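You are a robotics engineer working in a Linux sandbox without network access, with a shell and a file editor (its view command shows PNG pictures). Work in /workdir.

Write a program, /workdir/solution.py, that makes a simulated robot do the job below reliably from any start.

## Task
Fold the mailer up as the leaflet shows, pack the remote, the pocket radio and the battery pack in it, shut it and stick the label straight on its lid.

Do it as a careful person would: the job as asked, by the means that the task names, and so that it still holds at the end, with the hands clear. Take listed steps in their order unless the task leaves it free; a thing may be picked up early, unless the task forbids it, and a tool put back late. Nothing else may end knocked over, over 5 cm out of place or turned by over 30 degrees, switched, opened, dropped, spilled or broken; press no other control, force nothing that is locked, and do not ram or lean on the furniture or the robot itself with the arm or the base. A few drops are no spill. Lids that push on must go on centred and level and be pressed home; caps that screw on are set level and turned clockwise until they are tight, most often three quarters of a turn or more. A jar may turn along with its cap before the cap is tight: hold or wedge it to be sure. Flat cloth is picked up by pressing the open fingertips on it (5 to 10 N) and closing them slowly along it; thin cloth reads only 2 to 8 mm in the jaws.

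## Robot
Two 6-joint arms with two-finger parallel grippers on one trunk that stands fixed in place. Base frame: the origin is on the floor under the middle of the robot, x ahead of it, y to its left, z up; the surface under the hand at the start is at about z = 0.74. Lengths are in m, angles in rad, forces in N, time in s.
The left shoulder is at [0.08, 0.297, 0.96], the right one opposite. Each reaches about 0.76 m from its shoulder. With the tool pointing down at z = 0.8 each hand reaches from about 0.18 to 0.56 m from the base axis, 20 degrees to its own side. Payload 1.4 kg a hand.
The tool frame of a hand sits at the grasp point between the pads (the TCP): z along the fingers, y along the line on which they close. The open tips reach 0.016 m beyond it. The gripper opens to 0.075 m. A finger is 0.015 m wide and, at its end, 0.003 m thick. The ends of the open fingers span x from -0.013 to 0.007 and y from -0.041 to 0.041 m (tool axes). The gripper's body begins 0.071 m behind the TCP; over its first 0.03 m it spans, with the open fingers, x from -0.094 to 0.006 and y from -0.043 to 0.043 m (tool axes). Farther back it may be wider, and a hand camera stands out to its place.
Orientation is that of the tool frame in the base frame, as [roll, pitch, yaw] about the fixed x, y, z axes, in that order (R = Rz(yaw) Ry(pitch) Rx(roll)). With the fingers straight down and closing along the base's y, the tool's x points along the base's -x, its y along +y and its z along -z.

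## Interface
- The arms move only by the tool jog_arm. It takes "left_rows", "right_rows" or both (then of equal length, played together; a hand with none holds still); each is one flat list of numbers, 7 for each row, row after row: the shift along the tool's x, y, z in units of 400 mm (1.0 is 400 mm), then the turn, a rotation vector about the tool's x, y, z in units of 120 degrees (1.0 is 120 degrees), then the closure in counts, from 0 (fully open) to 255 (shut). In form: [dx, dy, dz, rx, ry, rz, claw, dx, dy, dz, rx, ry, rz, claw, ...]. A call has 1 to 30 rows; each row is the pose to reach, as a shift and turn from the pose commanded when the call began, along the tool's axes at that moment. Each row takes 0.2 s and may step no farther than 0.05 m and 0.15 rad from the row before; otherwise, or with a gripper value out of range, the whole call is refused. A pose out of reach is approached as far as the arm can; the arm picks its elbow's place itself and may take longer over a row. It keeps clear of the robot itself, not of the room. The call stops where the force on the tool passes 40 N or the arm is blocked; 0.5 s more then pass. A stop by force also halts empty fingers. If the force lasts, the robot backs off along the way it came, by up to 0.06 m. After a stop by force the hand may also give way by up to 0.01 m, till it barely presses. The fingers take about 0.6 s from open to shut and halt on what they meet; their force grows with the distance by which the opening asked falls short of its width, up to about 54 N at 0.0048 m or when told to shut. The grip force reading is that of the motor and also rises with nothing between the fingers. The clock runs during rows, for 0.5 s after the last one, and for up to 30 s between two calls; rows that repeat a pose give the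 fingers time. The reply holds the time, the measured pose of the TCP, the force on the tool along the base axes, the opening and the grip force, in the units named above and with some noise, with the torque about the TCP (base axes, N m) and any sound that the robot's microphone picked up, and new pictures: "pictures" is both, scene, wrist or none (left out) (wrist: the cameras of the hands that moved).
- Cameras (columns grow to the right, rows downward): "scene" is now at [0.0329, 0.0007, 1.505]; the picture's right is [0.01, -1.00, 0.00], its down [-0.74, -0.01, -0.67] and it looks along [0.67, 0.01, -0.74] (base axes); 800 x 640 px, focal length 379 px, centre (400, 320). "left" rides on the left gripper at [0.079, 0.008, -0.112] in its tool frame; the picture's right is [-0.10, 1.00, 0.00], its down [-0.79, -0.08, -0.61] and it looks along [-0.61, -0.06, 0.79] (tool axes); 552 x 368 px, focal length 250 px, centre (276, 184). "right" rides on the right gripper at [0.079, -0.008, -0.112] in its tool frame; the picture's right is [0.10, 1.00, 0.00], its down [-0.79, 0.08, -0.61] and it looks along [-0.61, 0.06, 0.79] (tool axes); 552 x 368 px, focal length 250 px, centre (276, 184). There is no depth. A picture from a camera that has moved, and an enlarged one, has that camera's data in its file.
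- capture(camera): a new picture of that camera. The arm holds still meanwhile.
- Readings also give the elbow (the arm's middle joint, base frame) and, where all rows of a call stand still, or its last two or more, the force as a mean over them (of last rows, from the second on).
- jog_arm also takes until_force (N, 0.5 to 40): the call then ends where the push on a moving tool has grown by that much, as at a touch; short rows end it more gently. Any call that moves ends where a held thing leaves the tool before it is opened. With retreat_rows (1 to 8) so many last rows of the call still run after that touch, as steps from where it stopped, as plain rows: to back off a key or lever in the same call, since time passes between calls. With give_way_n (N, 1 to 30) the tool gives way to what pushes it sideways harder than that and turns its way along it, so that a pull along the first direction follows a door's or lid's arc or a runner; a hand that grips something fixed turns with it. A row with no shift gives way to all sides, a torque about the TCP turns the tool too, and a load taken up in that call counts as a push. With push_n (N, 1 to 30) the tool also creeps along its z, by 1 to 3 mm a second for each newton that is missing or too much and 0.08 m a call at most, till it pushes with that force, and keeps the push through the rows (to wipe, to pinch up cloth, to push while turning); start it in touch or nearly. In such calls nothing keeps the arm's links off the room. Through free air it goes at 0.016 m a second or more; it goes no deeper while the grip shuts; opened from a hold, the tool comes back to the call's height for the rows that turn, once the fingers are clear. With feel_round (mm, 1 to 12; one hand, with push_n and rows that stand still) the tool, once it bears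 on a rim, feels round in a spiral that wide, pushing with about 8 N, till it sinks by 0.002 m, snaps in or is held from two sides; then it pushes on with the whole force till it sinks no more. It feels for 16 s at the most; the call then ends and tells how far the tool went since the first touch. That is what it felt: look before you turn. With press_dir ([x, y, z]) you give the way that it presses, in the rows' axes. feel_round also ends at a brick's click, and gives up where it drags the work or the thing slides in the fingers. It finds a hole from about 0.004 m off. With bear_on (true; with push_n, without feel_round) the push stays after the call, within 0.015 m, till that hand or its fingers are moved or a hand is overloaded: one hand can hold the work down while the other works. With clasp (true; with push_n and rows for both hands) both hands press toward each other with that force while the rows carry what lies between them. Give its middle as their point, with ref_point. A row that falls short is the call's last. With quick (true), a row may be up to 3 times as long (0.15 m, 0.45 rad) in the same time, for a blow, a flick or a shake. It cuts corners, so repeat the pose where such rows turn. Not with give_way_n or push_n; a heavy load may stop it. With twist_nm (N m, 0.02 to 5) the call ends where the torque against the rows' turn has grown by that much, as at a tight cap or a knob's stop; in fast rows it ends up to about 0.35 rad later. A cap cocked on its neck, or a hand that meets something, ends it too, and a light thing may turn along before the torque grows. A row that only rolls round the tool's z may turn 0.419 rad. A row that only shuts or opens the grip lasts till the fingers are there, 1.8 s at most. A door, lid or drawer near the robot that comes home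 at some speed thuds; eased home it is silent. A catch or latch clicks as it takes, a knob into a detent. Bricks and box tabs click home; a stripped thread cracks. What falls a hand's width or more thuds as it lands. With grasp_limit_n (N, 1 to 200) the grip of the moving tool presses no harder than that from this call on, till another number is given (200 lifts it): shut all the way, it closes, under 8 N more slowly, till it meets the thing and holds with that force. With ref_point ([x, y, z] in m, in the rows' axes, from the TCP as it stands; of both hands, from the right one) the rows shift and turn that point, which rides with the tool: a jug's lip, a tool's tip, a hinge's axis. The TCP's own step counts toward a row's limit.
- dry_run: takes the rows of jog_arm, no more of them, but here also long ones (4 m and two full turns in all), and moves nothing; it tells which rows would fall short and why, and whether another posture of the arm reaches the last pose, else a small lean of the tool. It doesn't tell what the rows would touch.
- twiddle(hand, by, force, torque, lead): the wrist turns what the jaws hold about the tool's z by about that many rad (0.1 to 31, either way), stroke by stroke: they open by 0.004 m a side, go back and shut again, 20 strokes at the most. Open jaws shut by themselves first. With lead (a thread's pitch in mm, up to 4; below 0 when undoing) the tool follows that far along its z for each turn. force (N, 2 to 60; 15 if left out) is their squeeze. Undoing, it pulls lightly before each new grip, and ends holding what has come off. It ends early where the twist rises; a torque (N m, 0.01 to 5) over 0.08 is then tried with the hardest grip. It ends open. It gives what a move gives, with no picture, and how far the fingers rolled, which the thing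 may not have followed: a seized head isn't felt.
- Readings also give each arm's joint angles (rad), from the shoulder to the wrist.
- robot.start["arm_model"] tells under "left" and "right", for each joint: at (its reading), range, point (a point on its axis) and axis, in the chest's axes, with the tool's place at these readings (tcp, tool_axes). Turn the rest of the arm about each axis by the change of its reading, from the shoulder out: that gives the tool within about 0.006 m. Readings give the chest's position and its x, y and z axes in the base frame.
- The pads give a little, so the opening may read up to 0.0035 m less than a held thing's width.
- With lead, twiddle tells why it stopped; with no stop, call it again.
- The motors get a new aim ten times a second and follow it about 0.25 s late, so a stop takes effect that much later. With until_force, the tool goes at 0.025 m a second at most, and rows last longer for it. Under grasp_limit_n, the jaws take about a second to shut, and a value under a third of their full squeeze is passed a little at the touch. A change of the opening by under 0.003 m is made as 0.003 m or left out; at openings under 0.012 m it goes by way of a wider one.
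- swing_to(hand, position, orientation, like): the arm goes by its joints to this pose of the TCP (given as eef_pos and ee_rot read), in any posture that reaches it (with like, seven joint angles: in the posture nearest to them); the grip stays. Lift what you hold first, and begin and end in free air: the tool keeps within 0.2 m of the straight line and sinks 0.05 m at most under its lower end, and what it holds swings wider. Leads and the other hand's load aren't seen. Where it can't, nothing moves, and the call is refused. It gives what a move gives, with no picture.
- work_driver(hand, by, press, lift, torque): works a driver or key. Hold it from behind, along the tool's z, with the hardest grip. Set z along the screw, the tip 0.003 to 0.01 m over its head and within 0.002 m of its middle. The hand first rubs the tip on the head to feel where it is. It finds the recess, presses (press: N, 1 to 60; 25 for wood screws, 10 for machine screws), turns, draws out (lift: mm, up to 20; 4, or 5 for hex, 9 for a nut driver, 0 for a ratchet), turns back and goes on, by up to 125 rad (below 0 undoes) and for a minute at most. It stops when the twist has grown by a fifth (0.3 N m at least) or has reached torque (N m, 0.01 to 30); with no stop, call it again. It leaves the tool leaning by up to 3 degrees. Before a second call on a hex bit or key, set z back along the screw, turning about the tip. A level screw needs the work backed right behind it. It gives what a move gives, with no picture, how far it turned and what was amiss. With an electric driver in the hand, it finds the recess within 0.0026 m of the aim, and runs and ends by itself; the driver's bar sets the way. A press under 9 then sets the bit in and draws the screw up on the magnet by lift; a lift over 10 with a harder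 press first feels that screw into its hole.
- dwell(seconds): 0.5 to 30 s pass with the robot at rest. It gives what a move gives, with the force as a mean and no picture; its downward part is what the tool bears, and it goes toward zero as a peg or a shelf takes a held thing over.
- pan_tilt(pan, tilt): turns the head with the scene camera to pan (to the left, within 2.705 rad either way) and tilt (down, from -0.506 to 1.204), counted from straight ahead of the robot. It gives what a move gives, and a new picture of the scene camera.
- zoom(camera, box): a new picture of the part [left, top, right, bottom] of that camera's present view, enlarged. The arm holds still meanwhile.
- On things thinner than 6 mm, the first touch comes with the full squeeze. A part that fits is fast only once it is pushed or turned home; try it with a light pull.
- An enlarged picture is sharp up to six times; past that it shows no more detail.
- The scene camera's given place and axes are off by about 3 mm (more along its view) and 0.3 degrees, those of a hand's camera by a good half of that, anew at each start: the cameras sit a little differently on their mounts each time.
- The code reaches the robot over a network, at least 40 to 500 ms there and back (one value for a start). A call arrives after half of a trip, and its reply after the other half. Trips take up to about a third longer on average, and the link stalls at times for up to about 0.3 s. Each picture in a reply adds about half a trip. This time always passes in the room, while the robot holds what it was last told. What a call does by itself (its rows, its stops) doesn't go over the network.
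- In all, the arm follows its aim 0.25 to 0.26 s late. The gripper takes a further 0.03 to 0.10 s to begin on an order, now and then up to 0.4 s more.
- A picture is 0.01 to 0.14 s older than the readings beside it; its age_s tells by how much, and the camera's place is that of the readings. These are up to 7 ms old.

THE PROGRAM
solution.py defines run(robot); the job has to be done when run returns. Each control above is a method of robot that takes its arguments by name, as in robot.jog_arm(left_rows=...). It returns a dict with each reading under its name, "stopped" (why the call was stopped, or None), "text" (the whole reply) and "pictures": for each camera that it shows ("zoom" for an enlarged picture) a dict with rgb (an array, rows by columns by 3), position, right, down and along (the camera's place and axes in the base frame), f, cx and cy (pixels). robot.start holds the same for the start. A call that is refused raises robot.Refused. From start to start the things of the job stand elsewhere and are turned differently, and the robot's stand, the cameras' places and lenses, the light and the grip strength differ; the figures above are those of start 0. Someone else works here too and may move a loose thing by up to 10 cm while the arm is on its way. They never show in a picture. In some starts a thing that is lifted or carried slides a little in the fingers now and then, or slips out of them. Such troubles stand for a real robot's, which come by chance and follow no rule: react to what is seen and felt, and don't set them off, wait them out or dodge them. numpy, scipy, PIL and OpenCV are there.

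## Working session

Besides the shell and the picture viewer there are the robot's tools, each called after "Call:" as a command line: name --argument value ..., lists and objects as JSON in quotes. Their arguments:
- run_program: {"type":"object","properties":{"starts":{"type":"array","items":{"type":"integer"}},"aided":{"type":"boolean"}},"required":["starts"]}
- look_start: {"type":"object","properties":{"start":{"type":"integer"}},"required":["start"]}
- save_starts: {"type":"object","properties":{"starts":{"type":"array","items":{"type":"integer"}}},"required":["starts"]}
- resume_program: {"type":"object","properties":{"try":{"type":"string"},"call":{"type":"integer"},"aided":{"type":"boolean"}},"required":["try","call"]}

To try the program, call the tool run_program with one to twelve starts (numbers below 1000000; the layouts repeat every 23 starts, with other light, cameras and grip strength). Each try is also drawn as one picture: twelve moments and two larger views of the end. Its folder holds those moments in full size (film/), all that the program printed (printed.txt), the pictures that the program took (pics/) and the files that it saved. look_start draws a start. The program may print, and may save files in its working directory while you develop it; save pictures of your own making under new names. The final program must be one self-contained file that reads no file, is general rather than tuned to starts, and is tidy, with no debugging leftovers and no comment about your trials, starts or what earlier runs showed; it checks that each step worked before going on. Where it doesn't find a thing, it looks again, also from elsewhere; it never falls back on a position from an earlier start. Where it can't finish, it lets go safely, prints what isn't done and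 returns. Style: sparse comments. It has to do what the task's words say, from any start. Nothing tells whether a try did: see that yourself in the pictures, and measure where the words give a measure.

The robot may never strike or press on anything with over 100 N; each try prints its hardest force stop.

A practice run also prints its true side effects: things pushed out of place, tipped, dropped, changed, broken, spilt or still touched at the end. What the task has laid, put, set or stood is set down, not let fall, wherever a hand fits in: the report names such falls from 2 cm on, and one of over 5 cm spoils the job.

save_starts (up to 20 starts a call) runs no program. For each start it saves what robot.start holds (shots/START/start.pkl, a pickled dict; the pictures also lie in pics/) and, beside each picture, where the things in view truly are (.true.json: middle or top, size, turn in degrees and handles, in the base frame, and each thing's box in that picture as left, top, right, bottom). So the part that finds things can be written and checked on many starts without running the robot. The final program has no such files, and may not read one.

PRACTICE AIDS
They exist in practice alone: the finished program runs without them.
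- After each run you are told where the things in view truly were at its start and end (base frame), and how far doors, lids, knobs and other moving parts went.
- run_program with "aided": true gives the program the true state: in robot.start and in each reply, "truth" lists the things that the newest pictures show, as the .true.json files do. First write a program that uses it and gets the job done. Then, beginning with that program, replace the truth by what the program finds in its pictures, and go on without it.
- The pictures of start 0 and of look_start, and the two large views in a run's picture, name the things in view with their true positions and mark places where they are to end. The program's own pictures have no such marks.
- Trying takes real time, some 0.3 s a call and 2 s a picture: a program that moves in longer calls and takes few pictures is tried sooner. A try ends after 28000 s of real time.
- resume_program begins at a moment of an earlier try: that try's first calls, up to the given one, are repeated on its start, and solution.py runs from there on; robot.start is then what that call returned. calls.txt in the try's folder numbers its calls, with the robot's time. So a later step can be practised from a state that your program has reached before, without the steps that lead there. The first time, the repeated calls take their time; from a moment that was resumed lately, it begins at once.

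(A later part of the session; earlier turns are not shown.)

View /workdir/runs/002_start0/z0.png

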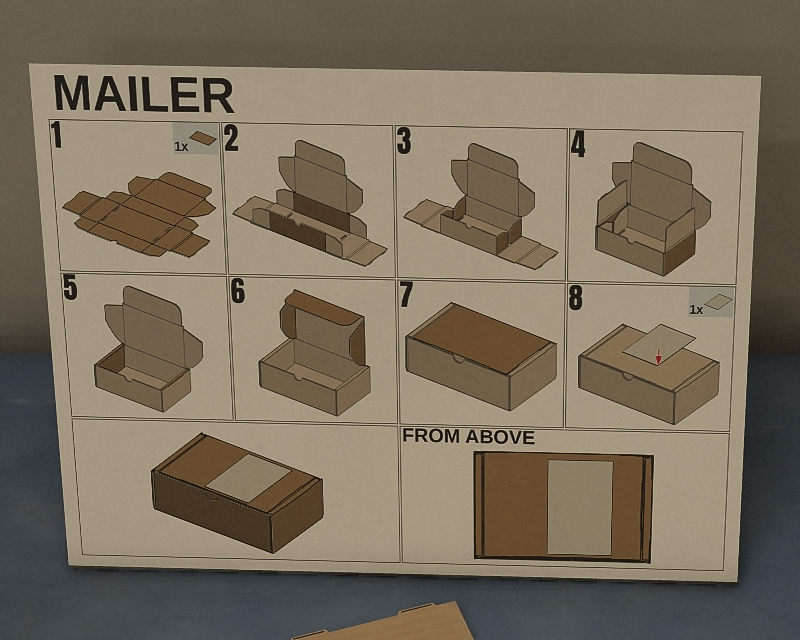

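View /workdir/runs/002_start0/z1.png

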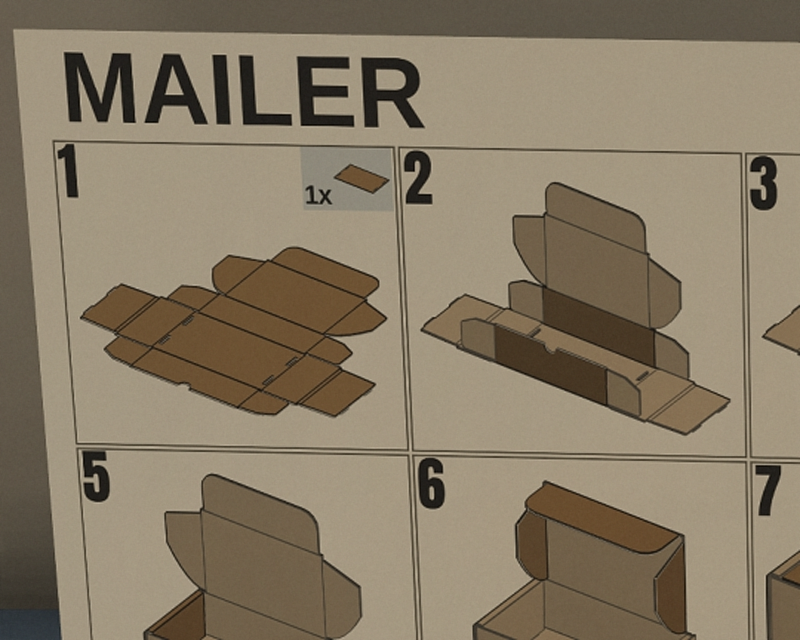

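View /workdir/runs/002_start0/z2.png

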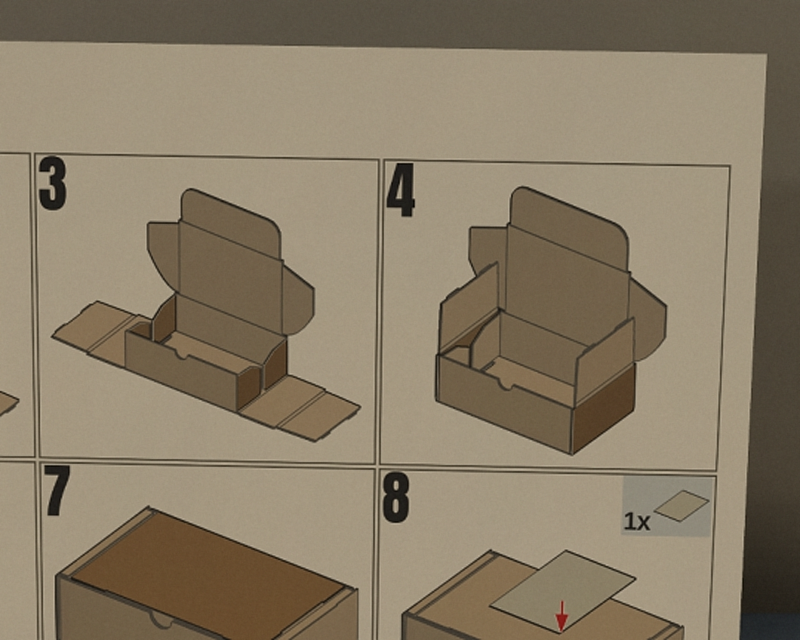

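View /workdir/runs/002_start0/z3.png

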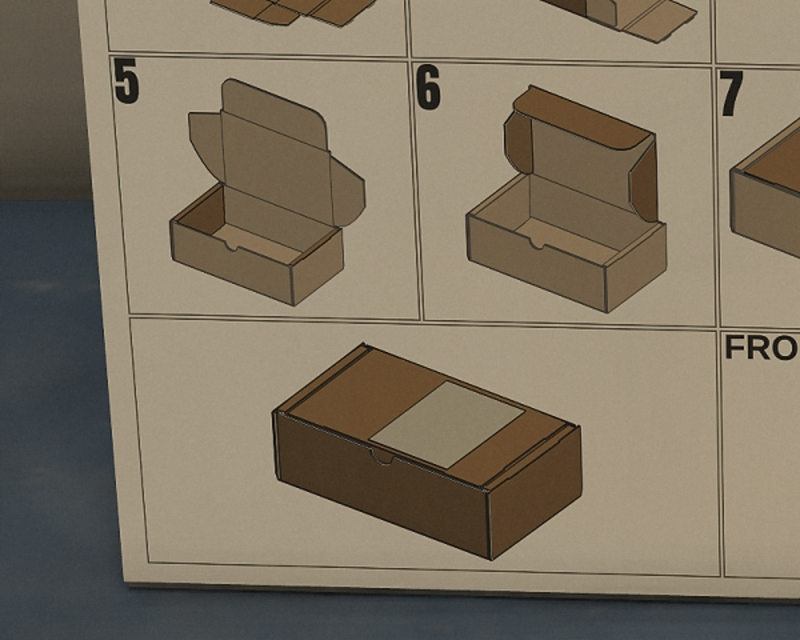

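View /workdir/runs/002_start0/z4.png

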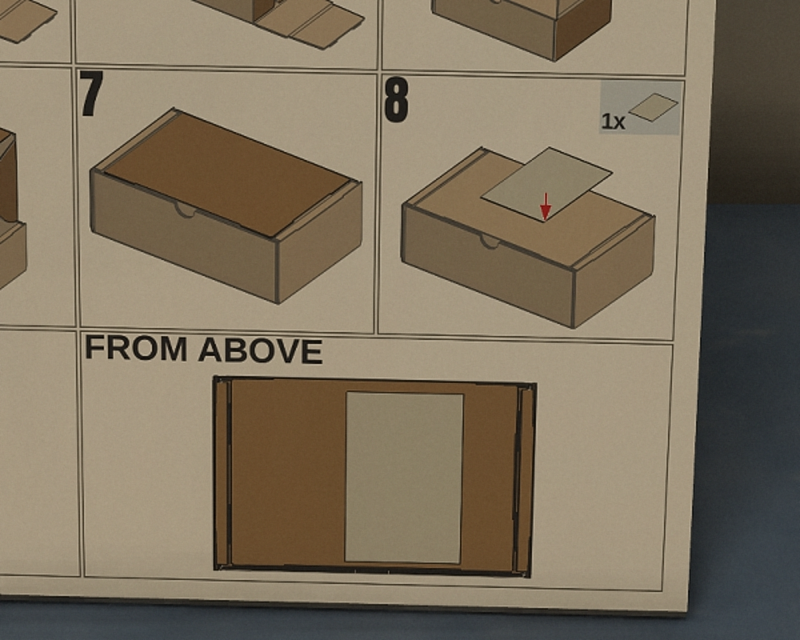

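View /workdir/runs/002_start0/z5.png

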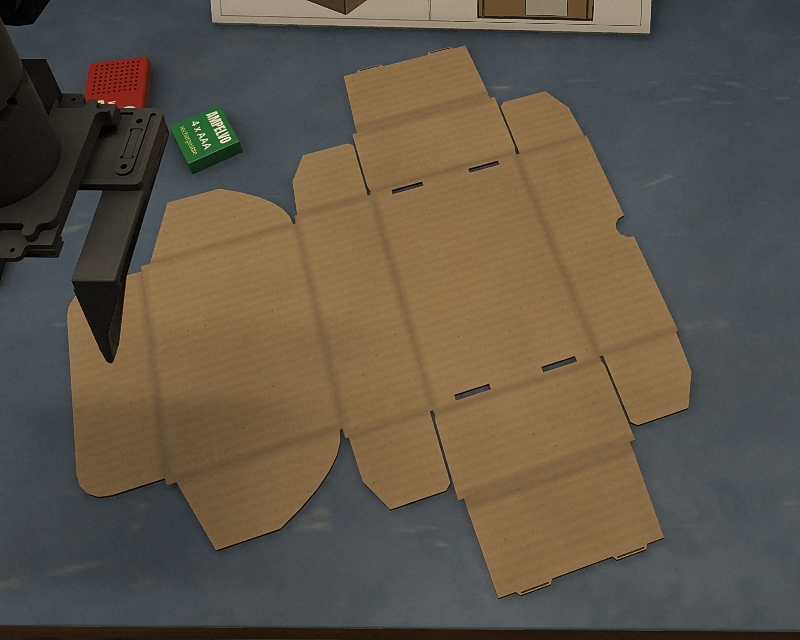

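View /workdir/runs/002_start0/z6.png

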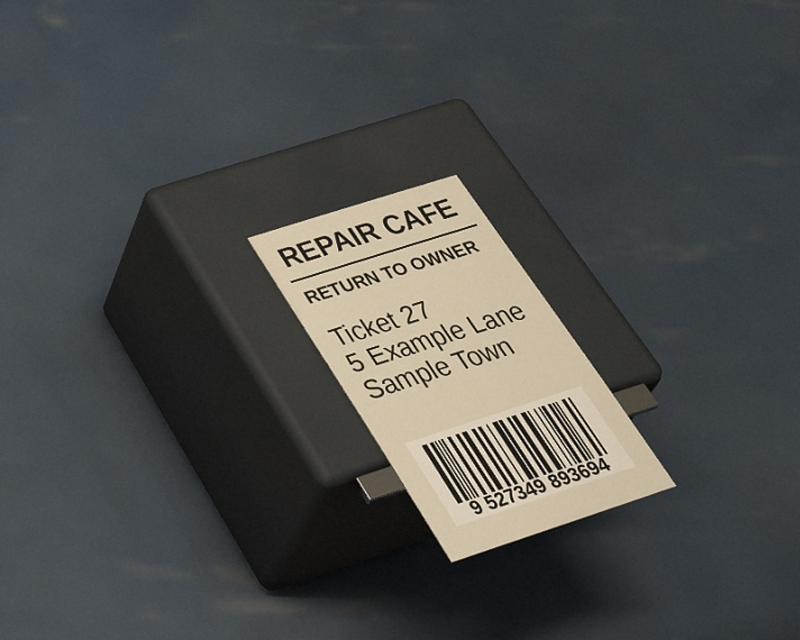

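View /workdir/runs/002_start0/film.png

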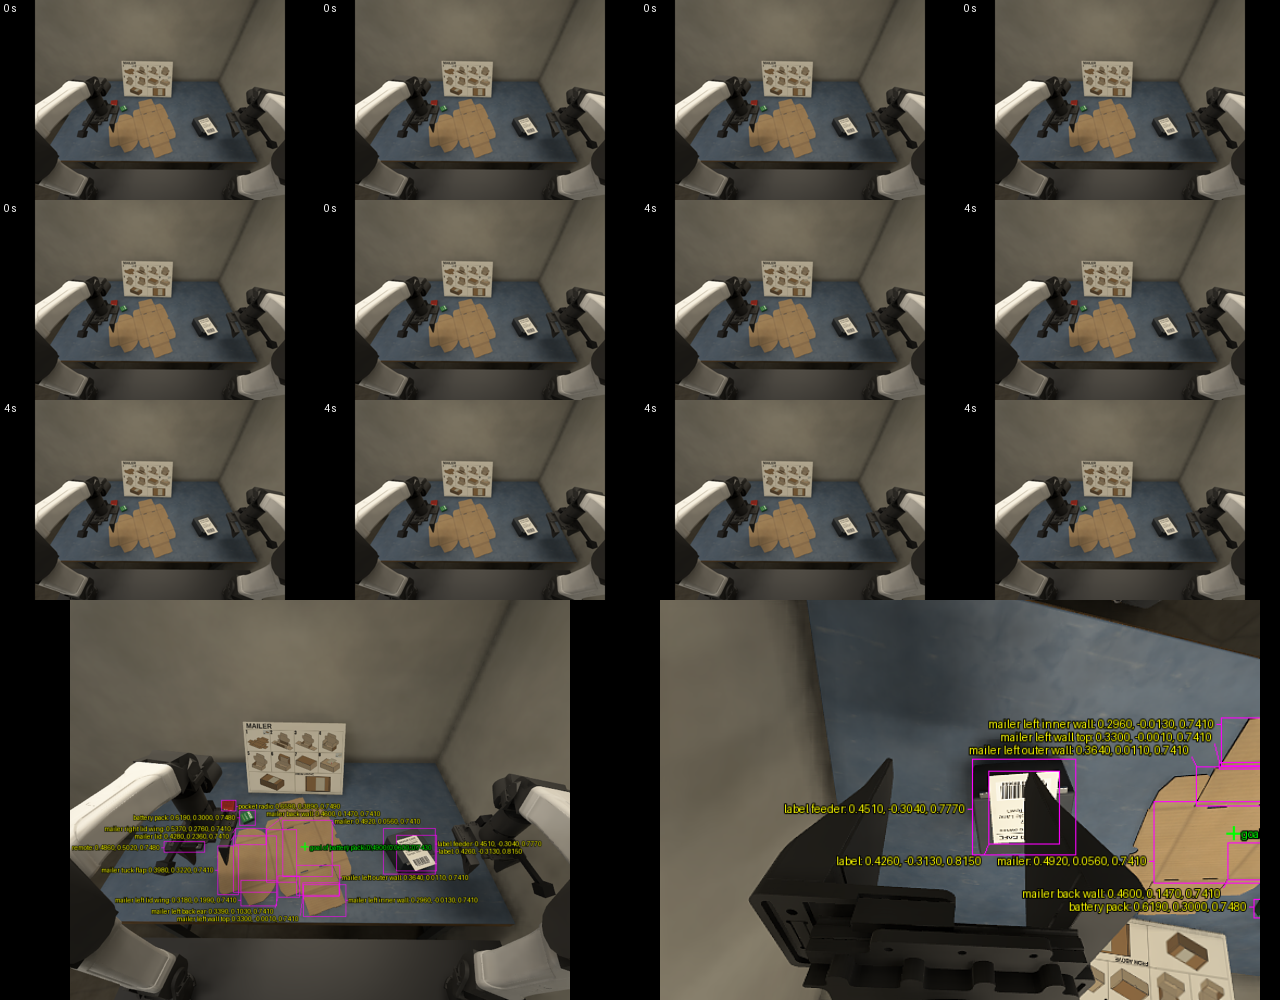

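```bash
cd /workdir; mkdir -p tmp; cat > tmp/sum.py <<'EOF'
import json,glob,pickle,sys
import numpy as np
from PIL import Image
ims=[]
for s in range(12):
    d=pickle.load(open(f'shots/{s}/start.pkl','rb'))
    T={}
    for c in ['scene','left','right']:
        for t in json.load(open(f'shots/{s}/pics/000_{c}.true.json'))['things']:
            T[t['name']]=t
    print('START',s,d['left_eef_pos'],d['right_eef_pos'],d['chest position'],d['head pan, tilt'], d['pictures']['scene']['position'])
    for n,t in T.items():
        if 'size' in t: print('   ',n,t.get('centre',t.get('top')),t['size'],t['yaw'],t.get('foot_top_z'))
    print('    ',[n for n,t in T.items() if 'size' not in t])
    ims.append(d['pictures']['scene']['rgb'][170:560,100:700])
im=np.vstack([np.hstack(ims[i*3:i*3+3]) for i in range(4)])
Image.fromarray(im).save('tmp/all.png')
EOF
python3 tmp/sum.py
```

```text
START 0 [0.2968, 0.2617, 0.9981] [0.2991, -0.4008, 0.951] [-0.0, 0.0, 0.9599] [0.009, 0.836] [3.290e-02 7.000e-04 1.505e+00]
    mailer [0.492, 0.056, 0.741] [0.206, 0.128, 0.003] 19.0 [0.74, 0.743]
    remote [0.486, 0.502, 0.748] [0.135, 0.04, 0.016] -87.0 [0.74, 0.755]
    mailer inside [0.49, 0.06, 0.743] [0.162, 0.101] 19.0 None
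    pocket radio [0.659, 0.389, 0.749] [0.092, 0.054, 0.018] 9.0 [0.74, 0.758]
    battery pack [0.619, 0.3, 0.748] [0.048, 0.046, 0.016] -148.0 [0.74, 0.756]
    label [0.426, -0.313, 0.815] [0.076, 0.114, 0.0] -71.0 [0.814, 0.816]
    label feeder [0.451, -0.304, 0.777] [0.12, 0.118, 0.075] -71.0 [0.74, 0.815]
     ['mailer left lid wing', 'mailer tuck flap', 'mailer lid', 'mailer left back ear', 'mailer back wall', 'mailer right lid wing', 'mailer left outer wall', 'mailer left wall top', 'mailer left inner wall']
START 1 [0.3244, 0.3608, 0.9857] [0.3131, -0.3556, 0.9495] [0.0, 0.0001, 0.9599] [0.264, 0.939] [0.0248 0.0191 1.497 ]
    mailer [0.403, 0.129, 0.741] [0.206, 0.128, 0.003] -123.0 [0.74, 0.743]
    remote [0.476, 0.436, 0.748] [0.135, 0.04, 0.016] -10.0 [0.74, 0.755]
    mailer inside [0.406, 0.127, 0.743] [0.162, 0.101] -123.0 None
    pocket radio [0.316, 0.432, 0.749] [0.092, 0.054, 0.018] -54.0 [0.74, 0.758]
    battery pack [0.642, 0.488, 0.748] [0.048, 0.046, 0.016] 87.0 [0.74, 0.756]
    label [0.345, -0.22, 0.815] [0.076, 0.114, 0.0] -88.0 [0.814, 0.816]
    label feeder [0.371, -0.219, 0.777] [0.12, 0.118, 0.075] -88.0 [0.74, 0.815]
     ['mailer left front ear', 'mailer front wall', 'mailer left outer wall', 'mailer left wall top', 'mailer left inner wall', 'mailer right inner wall', 'mailer left back ear', 'mailer right front ear', 'mailer right lid wing']
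START 2 [0.3395, 0.2032, 0.9548] [0.3217, -0.082, 0.9544] [-0.0001, -0.0002, 0.9602] [-0.082, 1.031] [ 0.0214 -0.0055  1.4906]
    mailer [0.427, -0.012, 0.741] [0.206, 0.128, 0.003] -122.0 [0.74, 0.743]
    remote [0.558, 0.328, 0.748] [0.135, 0.04, 0.016] -49.0 [0.74, 0.755]
    mailer inside [0.43, -0.014, 0.743] [0.162, 0.101] -122.0 None
    pocket radio [0.673, 0.246, 0.749] [0.092, 0.054, 0.018] -87.0 [0.74, 0.758]
    battery pack [0.362, 0.213, 0.748] [0.048, 0.046, 0.016] -10.0 [0.74, 0.756]
    label [0.482, -0.397, 0.815] [0.076, 0.114, 0.0] -112.0 [0.814, 0.816]
     ['mailer right front ear', 'mailer right outer wall', 'mailer right wall top', 'mailer left front ear', 'mailer front wall', 'mailer right inner wall', 'mailer right back ear', 'mailer back wall', 'mailer left outer wall', 'mailer left wall top']
START 3 [0.3334, 0.2698, 0.9545] [0.2663, -0.0604, 1.0103] [0.0, 0.0001, 0.9601] [0.073, 1.066] [0.0192 0.0048 1.4884]
    mailer [0.404, -0.04, 0.741] [0.206, 0.128, 0.003] -107.0 [0.74, 0.743]
    remote [0.348, 0.434, 0.748] [0.135, 0.04, 0.016] -176.0 [0.74, 0.755]
    mailer inside [0.408, -0.041, 0.743] [0.162, 0.101] -107.0 None
    pocket radio [0.39, 0.29, 0.749] [0.092, 0.054, 0.018] 164.0 [0.74, 0.758]
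    battery pack [0.504, 0.274, 0.748] [0.048, 0.046, 0.016] 28.0 [0.74, 0.756]
    label [0.454, -0.355, 0.815] [0.076, 0.114, 0.0] -108.0 [0.814, 0.816]
     ['mailer left front ear', 'mailer left inner wall', 'mailer front wall', 'mailer right front ear', 'mailer left wall top', 'mailer left outer wall', 'mailer right outer wall', 'mailer right wall top', 'mailer right inner wall', 'mailer back wall']
START 4 [0.3228, 0.3235, 0.9847] [0.2723, -0.0175, 0.9543] [0.0, -0.0001, 0.96] [0.216, 1.045] [0.0192 0.0143 1.4896]
    mailer [0.327, 0.101, 0.741] [0.206, 0.128, 0.003] -93.0 [0.74, 0.743]
    remote [0.611, 0.345, 0.748] [0.135, 0.04, 0.016] -1.0 [0.74, 0.755]
    mailer inside [0.331, 0.101, 0.743] [0.162, 0.101] -93.0 None
    pocket radio [0.382, 0.483, 0.749] [0.092, 0.054, 0.018] 133.0 [0.74, 0.758]
    battery pack [0.589, 0.482, 0.748] [0.048, 0.046, 0.016] -155.0 [0.74, 0.756]
    label [0.536, -0.203, 0.815] [0.076, 0.114, 0.0] -112.0 [0.814, 0.816]
     ['mailer right front ear', 'mailer right outer wall', 'mailer right wall top', 'mailer right inner wall', 'mailer left inner wall', 'mailer front wall', 'mailer left wall top', 'mailer right back ear', 'mailer left outer wall', 'mailer left front ear']
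START 5 [0.2366, 0.4902, 0.9747] [0.3232, -0.0845, 0.9548] [-0.0002, 0.0, 0.96] [0.103, 1.058] [0.0196 0.0068 1.4888]
    mailer [0.365, -0.052, 0.741] [0.206, 0.128, 0.003] -82.0 [0.74, 0.743]
    remote [0.586, 0.256, 0.748] [0.135, 0.04, 0.016] 99.0 [0.74, 0.755]
    mailer inside [0.369, -0.051, 0.743] [0.162, 0.101] -82.0 None
    pocket radio [0.322, 0.414, 0.749] [0.092, 0.054, 0.018] 83.0 [0.74, 0.758]
    battery pack [0.488, 0.218, 0.748] [0.048, 0.046, 0.016] -44.0 [0.74, 0.756]
    label [0.594, -0.294, 0.815] [0.076, 0.114, 0.0] -107.0 [0.814, 0.816]
     ['mailer front wall', 'mailer right front ear', 'mailer right outer wall', 'mailer back wall', 'mailer right wall top', 'mailer left front ear', 'mailer left outer wall', 'mailer right back ear', 'mailer right inner wall', 'mailer left wall top']
START 6 [0.3122, 0.1219, 0.9557] [0.2711, -0.454, 0.9553] [-0.0001, 0.0001, 0.96] [-0.021, 0.979] [ 2.4900e-02 -1.4000e-03  1.4942e+00]
    mailer [0.459, -0.134, 0.741] [0.206, 0.128, 0.003] -34.0 [0.74, 0.743]
    remote [0.408, 0.365, 0.748] [0.135, 0.04, 0.016] -96.0 [0.74, 0.755]
    mailer inside [0.462, -0.131, 0.743] [0.162, 0.101] -34.0 None
    pocket radio [0.323, 0.372, 0.749] [0.092, 0.054, 0.018] 76.0 [0.74, 0.758]
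    battery pack [0.583, 0.234, 0.748] [0.048, 0.046, 0.016] 78.0 [0.74, 0.756]
    label [0.461, -0.424, 0.815] [0.076, 0.114, 0.0] -114.0 [0.814, 0.816]
    label feeder [0.485, -0.435, 0.777] [0.12, 0.118, 0.075] -114.0 [0.74, 0.815]
     ['mailer left back ear', 'mailer left inner wall', 'mailer left lid wing', 'mailer left wall top', 'mailer left outer wall', 'mailer back wall', 'mailer left front ear', 'mailer lid', 'mailer front wall']
START 7 [0.3199, 0.5312, 0.955] [0.315, -0.1124, 0.9793] [-0.0002, -0.0, 0.9601] [-0.127, 1.121] [ 0.0152 -0.0078  1.4849]
    mailer [0.415, -0.078, 0.741] [0.206, 0.128, 0.003] -86.0 [0.74, 0.743]
    remote [0.583, 0.295, 0.748] [0.135, 0.04, 0.016] 92.0 [0.74, 0.755]
    mailer inside [0.419, -0.078, 0.743] [0.162, 0.101] -86.0 None
    pocket radio [0.312, 0.284, 0.749] [0.092, 0.054, 0.018] 96.0 [0.74, 0.758]
    battery pack [0.566, 0.155, 0.748] [0.048, 0.046, 0.016] -42.0 [0.74, 0.756]
    label [0.486, -0.407, 0.815] [0.076, 0.114, 0.0] -80.0 [0.814, 0.816]
     ['mailer front wall', 'mailer right front ear', 'mailer right outer wall', 'mailer left front ear', 'mailer right wall top', 'mailer right inner wall', 'mailer back wall', 'mailer left outer wall', 'mailer right back ear', 'mailer left wall top']
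START 8 [0.3187, 0.318, 0.9555] [0.3007, -0.3951, 0.9526] [-0.0, -0.0, 0.9601] [0.077, 1.031] [0.0215 0.0052 1.4906]
    mailer [0.468, 0.08, 0.741] [0.206, 0.128, 0.003] -149.0 [0.74, 0.743]
    remote [0.489, 0.441, 0.748] [0.135, 0.04, 0.016] 2.0 [0.74, 0.755]
    mailer inside [0.47, 0.077, 0.743] [0.162, 0.101] -149.0 None
    pocket radio [0.337, 0.304, 0.749] [0.092, 0.054, 0.018] 157.0 [0.74, 0.758]
    battery pack [0.465, 0.342, 0.748] [0.048, 0.046, 0.016] -20.0 [0.74, 0.756]
    label [0.461, -0.322, 0.815] [0.076, 0.114, 0.0] -127.0 [0.814, 0.816]
    label feeder [0.482, -0.337, 0.777] [0.12, 0.118, 0.075] -127.0 [0.74, 0.815]
     ['mailer front wall', 'mailer right front ear', 'mailer left front ear', 'mailer right lid wing', 'mailer right outer wall', 'mailer left outer wall', 'mailer right wall top', 'mailer left wall top', 'mailer right back ear']
START 9 [0.28, 0.4378, 1.0115] [0.3474, -0.1859, 0.9541] [0.0001, -0.0001, 0.9602] [-0.311, 1.133] [ 0.012  -0.0187  1.4841]
    mailer [0.424, -0.166, 0.741] [0.206, 0.128, 0.003] -118.0 [0.74, 0.743]
    remote [0.683, 0.225, 0.748] [0.135, 0.04, 0.016] 171.0 [0.74, 0.755]
    mailer inside [0.427, -0.168, 0.743] [0.162, 0.101] -118.0 None
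    pocket radio [0.689, 0.088, 0.749] [0.092, 0.054, 0.018] -171.0 [0.74, 0.758]
    battery pack [0.455, 0.232, 0.748] [0.048, 0.046, 0.016] -128.0 [0.74, 0.756]
    label [0.409, -0.461, 0.815] [0.076, 0.114, 0.0] -107.0 [0.814, 0.816]
     ['mailer front wall', 'mailer right front ear', 'mailer right outer wall', 'mailer right wall top', 'mailer back wall', 'mailer right inner wall', 'mailer right back ear', 'mailer left front ear', 'mailer left outer wall', 'mailer left wall top']
START 10 [0.3464, 0.1865, 0.9551] [0.3442, -0.1939, 0.9543] [0.0002, 0.0001, 0.9599] [-0.079, 1.108] [ 0.0164 -0.005   1.4856]
    mailer [0.391, -0.102, 0.741] [0.206, 0.128, 0.003] -87.0 [0.74, 0.743]
    remote [0.361, 0.38, 0.748] [0.135, 0.04, 0.016] -149.0 [0.74, 0.755]
    mailer inside [0.395, -0.101, 0.743] [0.162, 0.101] -87.0 None
    pocket radio [0.286, 0.229, 0.749] [0.092, 0.054, 0.018] -46.0 [0.74, 0.758]
    battery pack [0.539, 0.112, 0.748] [0.048, 0.046, 0.016] -2.0 [0.74, 0.756]
    label [0.362, -0.46, 0.815] [0.076, 0.114, 0.0] -52.0 [0.814, 0.816]
     ['mailer right front ear', 'mailer right outer wall', 'mailer left inner wall', 'mailer right wall top', 'mailer front wall', 'mailer left wall top', 'mailer right inner wall', 'mailer right back ear', 'mailer left outer wall', 'mailer left front ear']
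START 11 [0.2318, 0.6066, 0.9565] [0.2727, -0.0068, 0.9545] [-0.0001, 0.0001, 0.9598] [0.147, 1.011] [0.0222 0.0101 1.492 ]
    mailer [0.421, 0.061, 0.741] [0.206, 0.128, 0.003] -60.0 [0.74, 0.743]
    remote [0.629, 0.506, 0.748] [0.135, 0.04, 0.016] -86.0 [0.74, 0.755]
    mailer inside [0.424, 0.063, 0.743] [0.162, 0.101] -60.0 None
    pocket radio [0.362, 0.342, 0.749] [0.092, 0.054, 0.018] 143.0 [0.74, 0.758]
    battery pack [0.486, 0.521, 0.748] [0.048, 0.046, 0.016] 176.0 [0.74, 0.756]
    label [0.539, -0.327, 0.815] [0.076, 0.114, 0.0] -72.0 [0.814, 0.816]
     ['mailer front wall', 'mailer left front ear', 'mailer right front ear', 'mailer left outer wall', 'mailer left wall top', 'mailer right outer wall', 'mailer left inner wall', 'mailer right wall top', 'mailer back wall', 'mailer left back ear']
```

View /workdir/tmp/all.png

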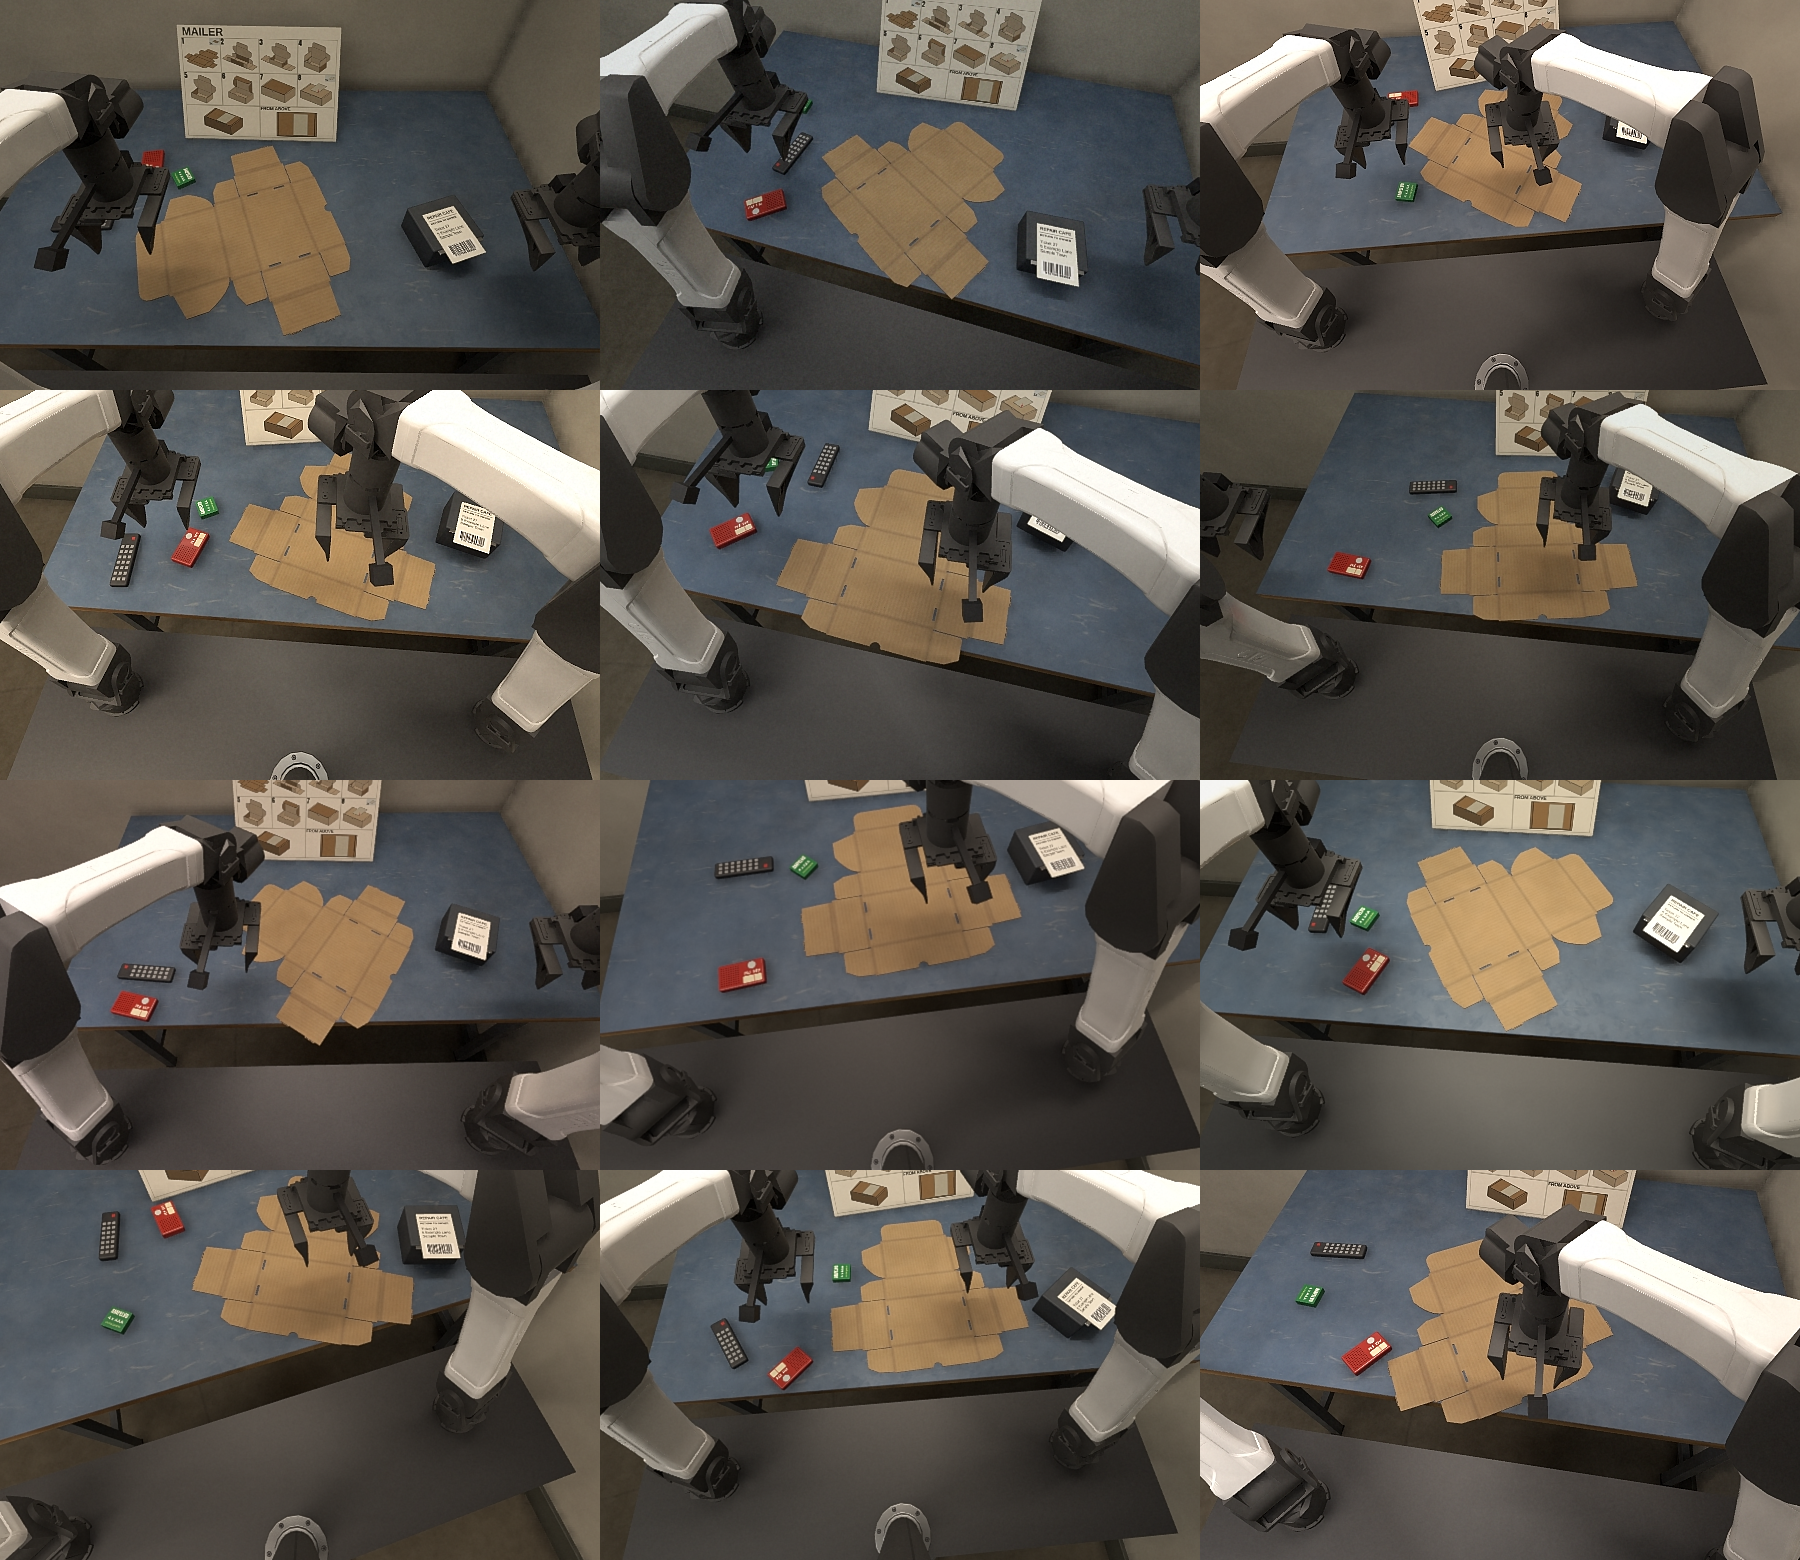

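```bash
cd /workdir; pip list 2>/dev/null; which gcc g++ cc; cat runs/002_start0/pics/006_zoom.json; cat runs/002_start0/calls.txt; cat > tmp/rect.py <<'EOF'
import json,numpy as np,cv2
from PIL import Image
c=json.load(open('runs/002_start0/pics/006_zoom.json'))
im=np.array(Image.open('runs/002_start0/z5.png'))
yaw=np.radians(19.2);C=np.array([0.492,0.056])
s=3000
u,v=np.meshgrid(np.arange(-0.26,0.26,1/s),np.arange(0.34,-0.15,-1/s))
P=np.stack([C[0]+u*np.cos(yaw)-v*np.sin(yaw),C[1]+u*np.sin(yaw)+v*np.cos(yaw),0*u+0.743],-1)-c['position']
z=P@c['along'];x=P@c['right']/z*c['f']+c['cx'];y=P@c['down']/z*c['f']+c['cy']
o=cv2.remap(im,x.astype('f4')-.5,y.astype('f4')-.5,cv2.INTER_CUBIC)
Image.fromarray(o).save('tmp/rect.png')
EOF
python3 tmp/rect.py
```

```text
{"position": [0.0329, 0.0007, 1.505], "right": [0.0089, -1.0, 0.0], "down": [-0.7421, -0.0066, -0.6703], "along": [0.6703, 0.006, -0.7421], "f": 1103.7, "cx": 545.5, "cy": 58.2, "age_s": 0.031}1 0.1 s zoom
2 0.7 s zoom
3 1.2 s zoom
4 1.8 s zoom
5 2.3 s zoom
6 2.9 s zoom
7 3.4 s zoomwhich: no gcc in (/usr/local/sbin:/usr/local/bin:/usr/sbin:/usr/bin:/sbin:/bin)
which: no g++ in (/usr/local/sbin:/usr/local/bin:/usr/sbin:/usr/bin:/sbin:/bin)
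which: no cc in (/usr/local/sbin:/usr/local/bin:/usr/sbin:/usr/bin:/sbin:/bin)
```

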